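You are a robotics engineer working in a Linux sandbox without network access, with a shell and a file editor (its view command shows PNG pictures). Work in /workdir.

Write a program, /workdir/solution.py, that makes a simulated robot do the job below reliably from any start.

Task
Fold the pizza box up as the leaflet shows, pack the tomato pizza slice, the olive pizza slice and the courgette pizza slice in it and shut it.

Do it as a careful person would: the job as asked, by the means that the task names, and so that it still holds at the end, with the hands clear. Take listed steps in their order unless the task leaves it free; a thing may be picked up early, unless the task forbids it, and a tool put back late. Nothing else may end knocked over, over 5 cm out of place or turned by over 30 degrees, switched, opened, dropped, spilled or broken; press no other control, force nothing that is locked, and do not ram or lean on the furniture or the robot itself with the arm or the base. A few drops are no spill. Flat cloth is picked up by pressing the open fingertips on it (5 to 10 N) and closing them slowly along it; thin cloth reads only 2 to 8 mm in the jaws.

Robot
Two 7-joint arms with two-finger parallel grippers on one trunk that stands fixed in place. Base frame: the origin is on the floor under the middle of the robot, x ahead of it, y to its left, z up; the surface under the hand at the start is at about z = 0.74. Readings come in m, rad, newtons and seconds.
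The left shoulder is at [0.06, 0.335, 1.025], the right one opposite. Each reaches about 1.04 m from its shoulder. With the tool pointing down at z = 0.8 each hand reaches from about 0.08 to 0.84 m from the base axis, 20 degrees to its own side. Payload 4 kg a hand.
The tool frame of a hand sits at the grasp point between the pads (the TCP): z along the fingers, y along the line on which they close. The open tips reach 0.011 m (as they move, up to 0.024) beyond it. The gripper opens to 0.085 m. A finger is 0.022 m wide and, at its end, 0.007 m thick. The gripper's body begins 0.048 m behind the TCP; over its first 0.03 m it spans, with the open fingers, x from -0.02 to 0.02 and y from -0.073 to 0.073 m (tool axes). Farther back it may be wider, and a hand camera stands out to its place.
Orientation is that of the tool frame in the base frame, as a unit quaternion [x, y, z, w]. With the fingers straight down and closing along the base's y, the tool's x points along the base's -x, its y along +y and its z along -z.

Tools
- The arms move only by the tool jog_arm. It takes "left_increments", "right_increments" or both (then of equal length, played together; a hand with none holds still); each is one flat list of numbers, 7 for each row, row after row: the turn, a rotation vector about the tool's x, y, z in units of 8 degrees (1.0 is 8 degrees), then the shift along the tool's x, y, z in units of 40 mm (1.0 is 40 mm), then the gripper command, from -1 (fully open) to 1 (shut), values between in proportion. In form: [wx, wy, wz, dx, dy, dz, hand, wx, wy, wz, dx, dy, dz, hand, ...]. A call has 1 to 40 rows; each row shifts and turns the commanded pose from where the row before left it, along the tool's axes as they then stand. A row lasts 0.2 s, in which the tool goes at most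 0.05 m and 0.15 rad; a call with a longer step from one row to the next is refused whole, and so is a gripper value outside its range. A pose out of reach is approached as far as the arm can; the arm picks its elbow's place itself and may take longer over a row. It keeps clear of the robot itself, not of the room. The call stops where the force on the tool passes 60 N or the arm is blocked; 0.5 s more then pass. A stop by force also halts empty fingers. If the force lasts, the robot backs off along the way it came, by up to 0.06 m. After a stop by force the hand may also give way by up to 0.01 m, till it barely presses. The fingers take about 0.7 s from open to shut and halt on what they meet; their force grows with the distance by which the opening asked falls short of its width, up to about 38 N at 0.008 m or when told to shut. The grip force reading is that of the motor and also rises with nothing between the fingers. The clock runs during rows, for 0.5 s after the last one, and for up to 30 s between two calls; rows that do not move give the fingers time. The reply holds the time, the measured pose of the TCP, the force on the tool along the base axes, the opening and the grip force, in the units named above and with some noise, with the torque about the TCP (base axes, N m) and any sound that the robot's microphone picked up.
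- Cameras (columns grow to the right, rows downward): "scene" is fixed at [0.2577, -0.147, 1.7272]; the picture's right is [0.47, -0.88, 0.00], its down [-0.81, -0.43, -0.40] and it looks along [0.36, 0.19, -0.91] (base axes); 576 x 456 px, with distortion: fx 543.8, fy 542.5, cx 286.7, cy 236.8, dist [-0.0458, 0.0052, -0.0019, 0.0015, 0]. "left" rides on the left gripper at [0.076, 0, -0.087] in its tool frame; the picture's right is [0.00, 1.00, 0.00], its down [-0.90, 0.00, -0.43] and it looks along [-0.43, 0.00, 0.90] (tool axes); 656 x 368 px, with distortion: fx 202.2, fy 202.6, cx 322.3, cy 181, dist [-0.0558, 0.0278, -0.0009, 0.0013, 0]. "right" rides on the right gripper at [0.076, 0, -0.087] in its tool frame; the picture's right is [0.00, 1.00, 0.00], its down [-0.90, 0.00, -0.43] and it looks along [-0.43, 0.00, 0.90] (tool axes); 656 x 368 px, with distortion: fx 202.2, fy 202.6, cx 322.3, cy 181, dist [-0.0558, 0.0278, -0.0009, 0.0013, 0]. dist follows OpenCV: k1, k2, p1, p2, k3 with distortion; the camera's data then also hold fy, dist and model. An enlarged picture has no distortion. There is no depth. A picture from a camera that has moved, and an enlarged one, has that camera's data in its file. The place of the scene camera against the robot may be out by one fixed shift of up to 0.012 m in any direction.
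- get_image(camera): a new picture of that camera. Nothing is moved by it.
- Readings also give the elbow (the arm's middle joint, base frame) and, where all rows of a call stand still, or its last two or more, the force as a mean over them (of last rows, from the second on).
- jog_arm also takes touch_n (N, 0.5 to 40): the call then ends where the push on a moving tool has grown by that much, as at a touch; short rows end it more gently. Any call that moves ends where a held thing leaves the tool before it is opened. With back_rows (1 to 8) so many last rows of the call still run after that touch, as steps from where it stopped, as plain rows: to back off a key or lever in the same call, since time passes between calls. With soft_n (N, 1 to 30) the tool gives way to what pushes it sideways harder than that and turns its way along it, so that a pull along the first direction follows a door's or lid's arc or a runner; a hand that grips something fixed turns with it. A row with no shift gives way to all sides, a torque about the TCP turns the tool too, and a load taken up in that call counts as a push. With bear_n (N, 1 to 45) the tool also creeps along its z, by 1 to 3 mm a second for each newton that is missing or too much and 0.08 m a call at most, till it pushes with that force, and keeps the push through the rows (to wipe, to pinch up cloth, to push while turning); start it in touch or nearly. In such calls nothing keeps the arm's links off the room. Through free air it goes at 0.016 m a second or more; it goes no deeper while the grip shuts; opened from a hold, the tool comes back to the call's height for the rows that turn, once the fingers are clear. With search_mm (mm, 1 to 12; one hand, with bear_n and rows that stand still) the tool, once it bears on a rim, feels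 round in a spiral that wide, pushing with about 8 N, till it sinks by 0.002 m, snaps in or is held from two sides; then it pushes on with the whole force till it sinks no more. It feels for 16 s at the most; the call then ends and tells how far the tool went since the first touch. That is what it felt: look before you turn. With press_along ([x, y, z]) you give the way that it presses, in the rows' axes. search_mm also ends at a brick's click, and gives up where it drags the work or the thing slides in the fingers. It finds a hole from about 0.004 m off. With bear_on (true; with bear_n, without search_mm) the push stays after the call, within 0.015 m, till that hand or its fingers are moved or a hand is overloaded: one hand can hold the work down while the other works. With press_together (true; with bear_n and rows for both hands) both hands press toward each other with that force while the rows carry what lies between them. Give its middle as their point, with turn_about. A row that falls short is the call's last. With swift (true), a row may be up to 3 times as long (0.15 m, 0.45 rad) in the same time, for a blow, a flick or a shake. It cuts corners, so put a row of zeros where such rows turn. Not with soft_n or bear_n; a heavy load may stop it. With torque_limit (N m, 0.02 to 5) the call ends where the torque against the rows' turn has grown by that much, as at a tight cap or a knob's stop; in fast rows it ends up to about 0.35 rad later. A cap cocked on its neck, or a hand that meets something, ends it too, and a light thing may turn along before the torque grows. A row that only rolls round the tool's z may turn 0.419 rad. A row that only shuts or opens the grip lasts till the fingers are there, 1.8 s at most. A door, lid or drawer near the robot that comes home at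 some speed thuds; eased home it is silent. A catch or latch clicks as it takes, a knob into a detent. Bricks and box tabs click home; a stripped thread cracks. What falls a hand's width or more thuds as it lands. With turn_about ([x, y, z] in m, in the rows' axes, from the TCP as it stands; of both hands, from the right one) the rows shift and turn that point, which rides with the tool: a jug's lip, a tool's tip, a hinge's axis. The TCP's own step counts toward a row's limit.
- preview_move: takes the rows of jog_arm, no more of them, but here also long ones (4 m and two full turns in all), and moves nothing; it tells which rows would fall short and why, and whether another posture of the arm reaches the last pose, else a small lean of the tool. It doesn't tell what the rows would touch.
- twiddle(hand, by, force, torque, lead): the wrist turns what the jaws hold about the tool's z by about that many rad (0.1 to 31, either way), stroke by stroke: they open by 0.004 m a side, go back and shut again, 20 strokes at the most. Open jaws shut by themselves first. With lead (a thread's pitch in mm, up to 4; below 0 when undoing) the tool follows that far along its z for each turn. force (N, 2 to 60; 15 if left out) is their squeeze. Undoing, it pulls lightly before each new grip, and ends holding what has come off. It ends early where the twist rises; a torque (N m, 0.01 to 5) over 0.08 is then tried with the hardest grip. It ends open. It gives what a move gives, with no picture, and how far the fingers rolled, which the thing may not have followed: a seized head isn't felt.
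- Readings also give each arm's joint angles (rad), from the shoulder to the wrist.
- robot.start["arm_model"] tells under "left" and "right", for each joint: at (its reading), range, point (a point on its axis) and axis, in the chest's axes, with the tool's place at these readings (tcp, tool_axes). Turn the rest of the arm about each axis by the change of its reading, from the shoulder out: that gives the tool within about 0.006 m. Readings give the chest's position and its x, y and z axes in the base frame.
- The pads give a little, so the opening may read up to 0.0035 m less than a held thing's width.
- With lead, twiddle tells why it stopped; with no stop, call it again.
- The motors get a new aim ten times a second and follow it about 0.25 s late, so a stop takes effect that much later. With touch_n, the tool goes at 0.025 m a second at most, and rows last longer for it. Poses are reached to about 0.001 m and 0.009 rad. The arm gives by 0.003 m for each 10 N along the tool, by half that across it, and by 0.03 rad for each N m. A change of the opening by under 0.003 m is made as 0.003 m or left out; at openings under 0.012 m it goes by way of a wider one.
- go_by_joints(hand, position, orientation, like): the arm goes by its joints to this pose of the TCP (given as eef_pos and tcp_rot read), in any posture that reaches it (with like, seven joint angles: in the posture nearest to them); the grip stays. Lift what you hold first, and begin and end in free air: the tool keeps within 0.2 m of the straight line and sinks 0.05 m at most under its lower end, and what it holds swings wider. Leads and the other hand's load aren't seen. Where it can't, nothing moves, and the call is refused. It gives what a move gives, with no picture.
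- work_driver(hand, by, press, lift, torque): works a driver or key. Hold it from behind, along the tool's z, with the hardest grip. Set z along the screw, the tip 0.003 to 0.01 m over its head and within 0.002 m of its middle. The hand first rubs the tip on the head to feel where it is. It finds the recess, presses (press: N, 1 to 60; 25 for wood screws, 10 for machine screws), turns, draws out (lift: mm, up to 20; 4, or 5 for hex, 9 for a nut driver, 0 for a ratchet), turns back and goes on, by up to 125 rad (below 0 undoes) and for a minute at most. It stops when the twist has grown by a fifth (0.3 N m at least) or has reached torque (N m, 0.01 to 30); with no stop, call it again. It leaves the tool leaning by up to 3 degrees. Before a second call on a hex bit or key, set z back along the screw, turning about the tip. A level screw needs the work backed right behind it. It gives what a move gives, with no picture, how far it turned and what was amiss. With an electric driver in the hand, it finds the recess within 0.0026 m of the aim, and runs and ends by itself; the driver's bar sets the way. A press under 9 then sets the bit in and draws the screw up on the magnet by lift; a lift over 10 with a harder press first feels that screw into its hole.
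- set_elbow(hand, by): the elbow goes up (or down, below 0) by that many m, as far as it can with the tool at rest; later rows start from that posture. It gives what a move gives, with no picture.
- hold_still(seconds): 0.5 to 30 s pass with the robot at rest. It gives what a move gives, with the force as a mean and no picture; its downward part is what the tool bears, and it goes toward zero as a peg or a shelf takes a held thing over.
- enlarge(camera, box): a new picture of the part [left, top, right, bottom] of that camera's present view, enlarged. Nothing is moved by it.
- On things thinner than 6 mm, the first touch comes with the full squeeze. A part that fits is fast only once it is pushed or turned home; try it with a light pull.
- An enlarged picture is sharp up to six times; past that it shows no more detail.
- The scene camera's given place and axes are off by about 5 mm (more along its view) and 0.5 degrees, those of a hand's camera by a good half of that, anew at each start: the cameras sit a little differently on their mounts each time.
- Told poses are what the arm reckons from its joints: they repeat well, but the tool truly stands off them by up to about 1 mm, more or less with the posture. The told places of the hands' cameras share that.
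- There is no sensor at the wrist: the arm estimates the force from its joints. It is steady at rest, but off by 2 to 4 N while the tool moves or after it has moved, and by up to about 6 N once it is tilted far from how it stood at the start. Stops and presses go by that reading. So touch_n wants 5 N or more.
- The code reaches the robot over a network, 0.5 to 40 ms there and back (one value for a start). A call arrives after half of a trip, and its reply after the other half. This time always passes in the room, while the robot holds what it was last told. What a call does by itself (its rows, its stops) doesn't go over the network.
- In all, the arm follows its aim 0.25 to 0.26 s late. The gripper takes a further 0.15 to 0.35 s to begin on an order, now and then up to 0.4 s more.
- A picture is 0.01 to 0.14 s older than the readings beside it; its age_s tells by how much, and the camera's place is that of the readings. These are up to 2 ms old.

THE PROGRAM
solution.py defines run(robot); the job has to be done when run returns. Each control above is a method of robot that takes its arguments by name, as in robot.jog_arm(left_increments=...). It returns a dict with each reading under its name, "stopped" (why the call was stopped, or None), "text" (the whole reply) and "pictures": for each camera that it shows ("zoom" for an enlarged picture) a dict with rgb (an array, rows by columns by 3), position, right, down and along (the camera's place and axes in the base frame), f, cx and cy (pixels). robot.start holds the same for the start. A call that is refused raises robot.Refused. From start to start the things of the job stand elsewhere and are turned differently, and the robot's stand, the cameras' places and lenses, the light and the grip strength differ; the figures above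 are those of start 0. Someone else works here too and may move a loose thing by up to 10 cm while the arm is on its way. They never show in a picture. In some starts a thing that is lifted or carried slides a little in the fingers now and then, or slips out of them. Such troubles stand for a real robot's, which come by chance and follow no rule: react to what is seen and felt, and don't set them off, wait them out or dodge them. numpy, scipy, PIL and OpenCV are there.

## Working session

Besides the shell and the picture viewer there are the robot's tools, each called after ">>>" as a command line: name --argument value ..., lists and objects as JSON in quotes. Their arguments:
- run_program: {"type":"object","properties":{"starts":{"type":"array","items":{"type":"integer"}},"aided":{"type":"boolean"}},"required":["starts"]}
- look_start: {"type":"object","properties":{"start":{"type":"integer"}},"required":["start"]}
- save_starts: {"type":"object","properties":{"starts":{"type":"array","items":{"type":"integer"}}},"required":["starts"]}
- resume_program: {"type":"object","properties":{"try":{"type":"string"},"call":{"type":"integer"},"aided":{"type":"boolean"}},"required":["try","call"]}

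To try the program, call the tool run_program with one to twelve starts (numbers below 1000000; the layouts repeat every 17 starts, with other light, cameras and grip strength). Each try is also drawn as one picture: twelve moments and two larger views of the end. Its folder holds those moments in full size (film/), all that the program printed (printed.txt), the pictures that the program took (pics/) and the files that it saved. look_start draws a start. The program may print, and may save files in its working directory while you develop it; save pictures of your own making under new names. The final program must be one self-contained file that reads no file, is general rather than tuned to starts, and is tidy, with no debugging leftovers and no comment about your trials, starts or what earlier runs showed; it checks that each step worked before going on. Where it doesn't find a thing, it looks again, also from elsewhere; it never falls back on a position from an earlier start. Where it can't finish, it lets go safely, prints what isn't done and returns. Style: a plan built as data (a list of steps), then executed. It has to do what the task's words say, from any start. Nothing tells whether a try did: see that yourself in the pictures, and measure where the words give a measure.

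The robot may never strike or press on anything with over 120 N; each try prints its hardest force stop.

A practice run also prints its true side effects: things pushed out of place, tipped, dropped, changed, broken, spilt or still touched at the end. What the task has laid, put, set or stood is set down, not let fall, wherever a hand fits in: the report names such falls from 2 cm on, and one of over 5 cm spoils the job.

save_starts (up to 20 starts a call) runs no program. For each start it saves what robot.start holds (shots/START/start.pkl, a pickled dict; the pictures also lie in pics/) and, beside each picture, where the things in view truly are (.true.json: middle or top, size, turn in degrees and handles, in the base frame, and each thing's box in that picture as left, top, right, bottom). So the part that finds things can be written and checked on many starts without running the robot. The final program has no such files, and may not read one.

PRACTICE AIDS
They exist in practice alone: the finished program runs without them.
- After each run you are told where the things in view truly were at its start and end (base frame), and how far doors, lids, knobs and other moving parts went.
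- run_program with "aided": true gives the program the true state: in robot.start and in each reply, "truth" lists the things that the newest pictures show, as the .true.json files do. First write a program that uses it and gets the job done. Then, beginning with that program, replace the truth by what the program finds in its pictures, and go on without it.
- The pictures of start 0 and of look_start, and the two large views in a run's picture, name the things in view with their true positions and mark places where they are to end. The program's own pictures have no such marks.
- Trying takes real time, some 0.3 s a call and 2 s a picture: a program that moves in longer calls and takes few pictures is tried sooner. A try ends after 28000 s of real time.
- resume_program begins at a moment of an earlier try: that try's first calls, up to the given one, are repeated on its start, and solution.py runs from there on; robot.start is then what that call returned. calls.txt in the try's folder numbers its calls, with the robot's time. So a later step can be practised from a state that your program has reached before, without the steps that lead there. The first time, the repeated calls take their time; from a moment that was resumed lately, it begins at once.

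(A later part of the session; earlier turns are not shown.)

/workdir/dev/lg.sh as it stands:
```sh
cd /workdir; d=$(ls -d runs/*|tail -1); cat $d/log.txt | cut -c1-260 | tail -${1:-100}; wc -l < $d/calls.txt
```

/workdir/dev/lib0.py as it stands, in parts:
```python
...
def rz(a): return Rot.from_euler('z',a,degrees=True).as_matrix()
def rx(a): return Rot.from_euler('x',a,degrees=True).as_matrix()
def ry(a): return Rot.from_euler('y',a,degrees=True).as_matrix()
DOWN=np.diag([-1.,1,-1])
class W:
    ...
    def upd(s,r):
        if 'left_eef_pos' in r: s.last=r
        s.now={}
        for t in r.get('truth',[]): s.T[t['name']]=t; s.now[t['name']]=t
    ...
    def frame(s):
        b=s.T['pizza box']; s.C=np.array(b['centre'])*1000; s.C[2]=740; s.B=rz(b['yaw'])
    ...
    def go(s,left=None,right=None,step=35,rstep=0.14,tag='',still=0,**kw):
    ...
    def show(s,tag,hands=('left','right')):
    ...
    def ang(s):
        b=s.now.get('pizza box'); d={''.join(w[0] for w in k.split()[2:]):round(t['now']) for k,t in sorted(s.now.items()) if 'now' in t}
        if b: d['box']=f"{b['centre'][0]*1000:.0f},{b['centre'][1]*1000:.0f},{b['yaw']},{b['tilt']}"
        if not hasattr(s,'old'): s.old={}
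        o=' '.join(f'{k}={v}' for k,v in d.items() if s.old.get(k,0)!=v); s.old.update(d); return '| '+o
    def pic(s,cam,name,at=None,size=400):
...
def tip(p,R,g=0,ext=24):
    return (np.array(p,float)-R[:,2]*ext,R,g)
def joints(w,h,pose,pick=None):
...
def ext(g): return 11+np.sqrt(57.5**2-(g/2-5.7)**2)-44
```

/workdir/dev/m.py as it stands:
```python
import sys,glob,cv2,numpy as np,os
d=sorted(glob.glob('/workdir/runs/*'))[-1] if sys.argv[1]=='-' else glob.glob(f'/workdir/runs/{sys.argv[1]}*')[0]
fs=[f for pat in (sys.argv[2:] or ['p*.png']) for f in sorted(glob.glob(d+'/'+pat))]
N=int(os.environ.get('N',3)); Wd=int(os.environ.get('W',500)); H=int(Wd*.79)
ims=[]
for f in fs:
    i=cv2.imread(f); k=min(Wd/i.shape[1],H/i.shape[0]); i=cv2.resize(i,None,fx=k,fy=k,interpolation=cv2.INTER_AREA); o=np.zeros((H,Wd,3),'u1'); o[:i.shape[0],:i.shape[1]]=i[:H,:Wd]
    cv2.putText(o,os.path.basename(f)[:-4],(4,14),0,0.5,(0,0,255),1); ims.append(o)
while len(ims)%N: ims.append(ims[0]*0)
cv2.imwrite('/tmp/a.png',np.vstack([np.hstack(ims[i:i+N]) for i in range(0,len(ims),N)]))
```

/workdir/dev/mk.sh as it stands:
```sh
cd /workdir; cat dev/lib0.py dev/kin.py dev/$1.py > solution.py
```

View /tmp/a.png

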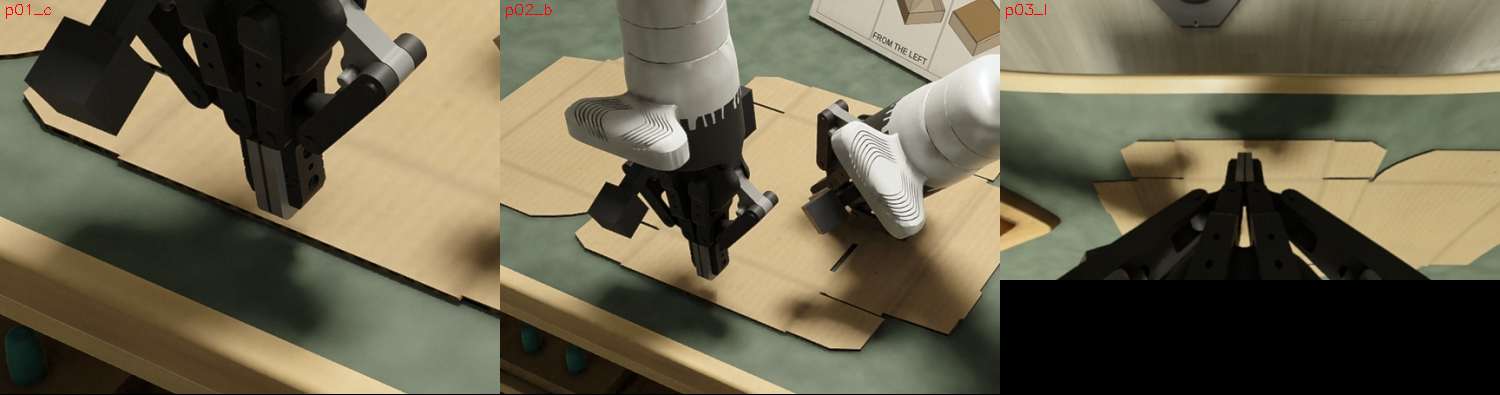

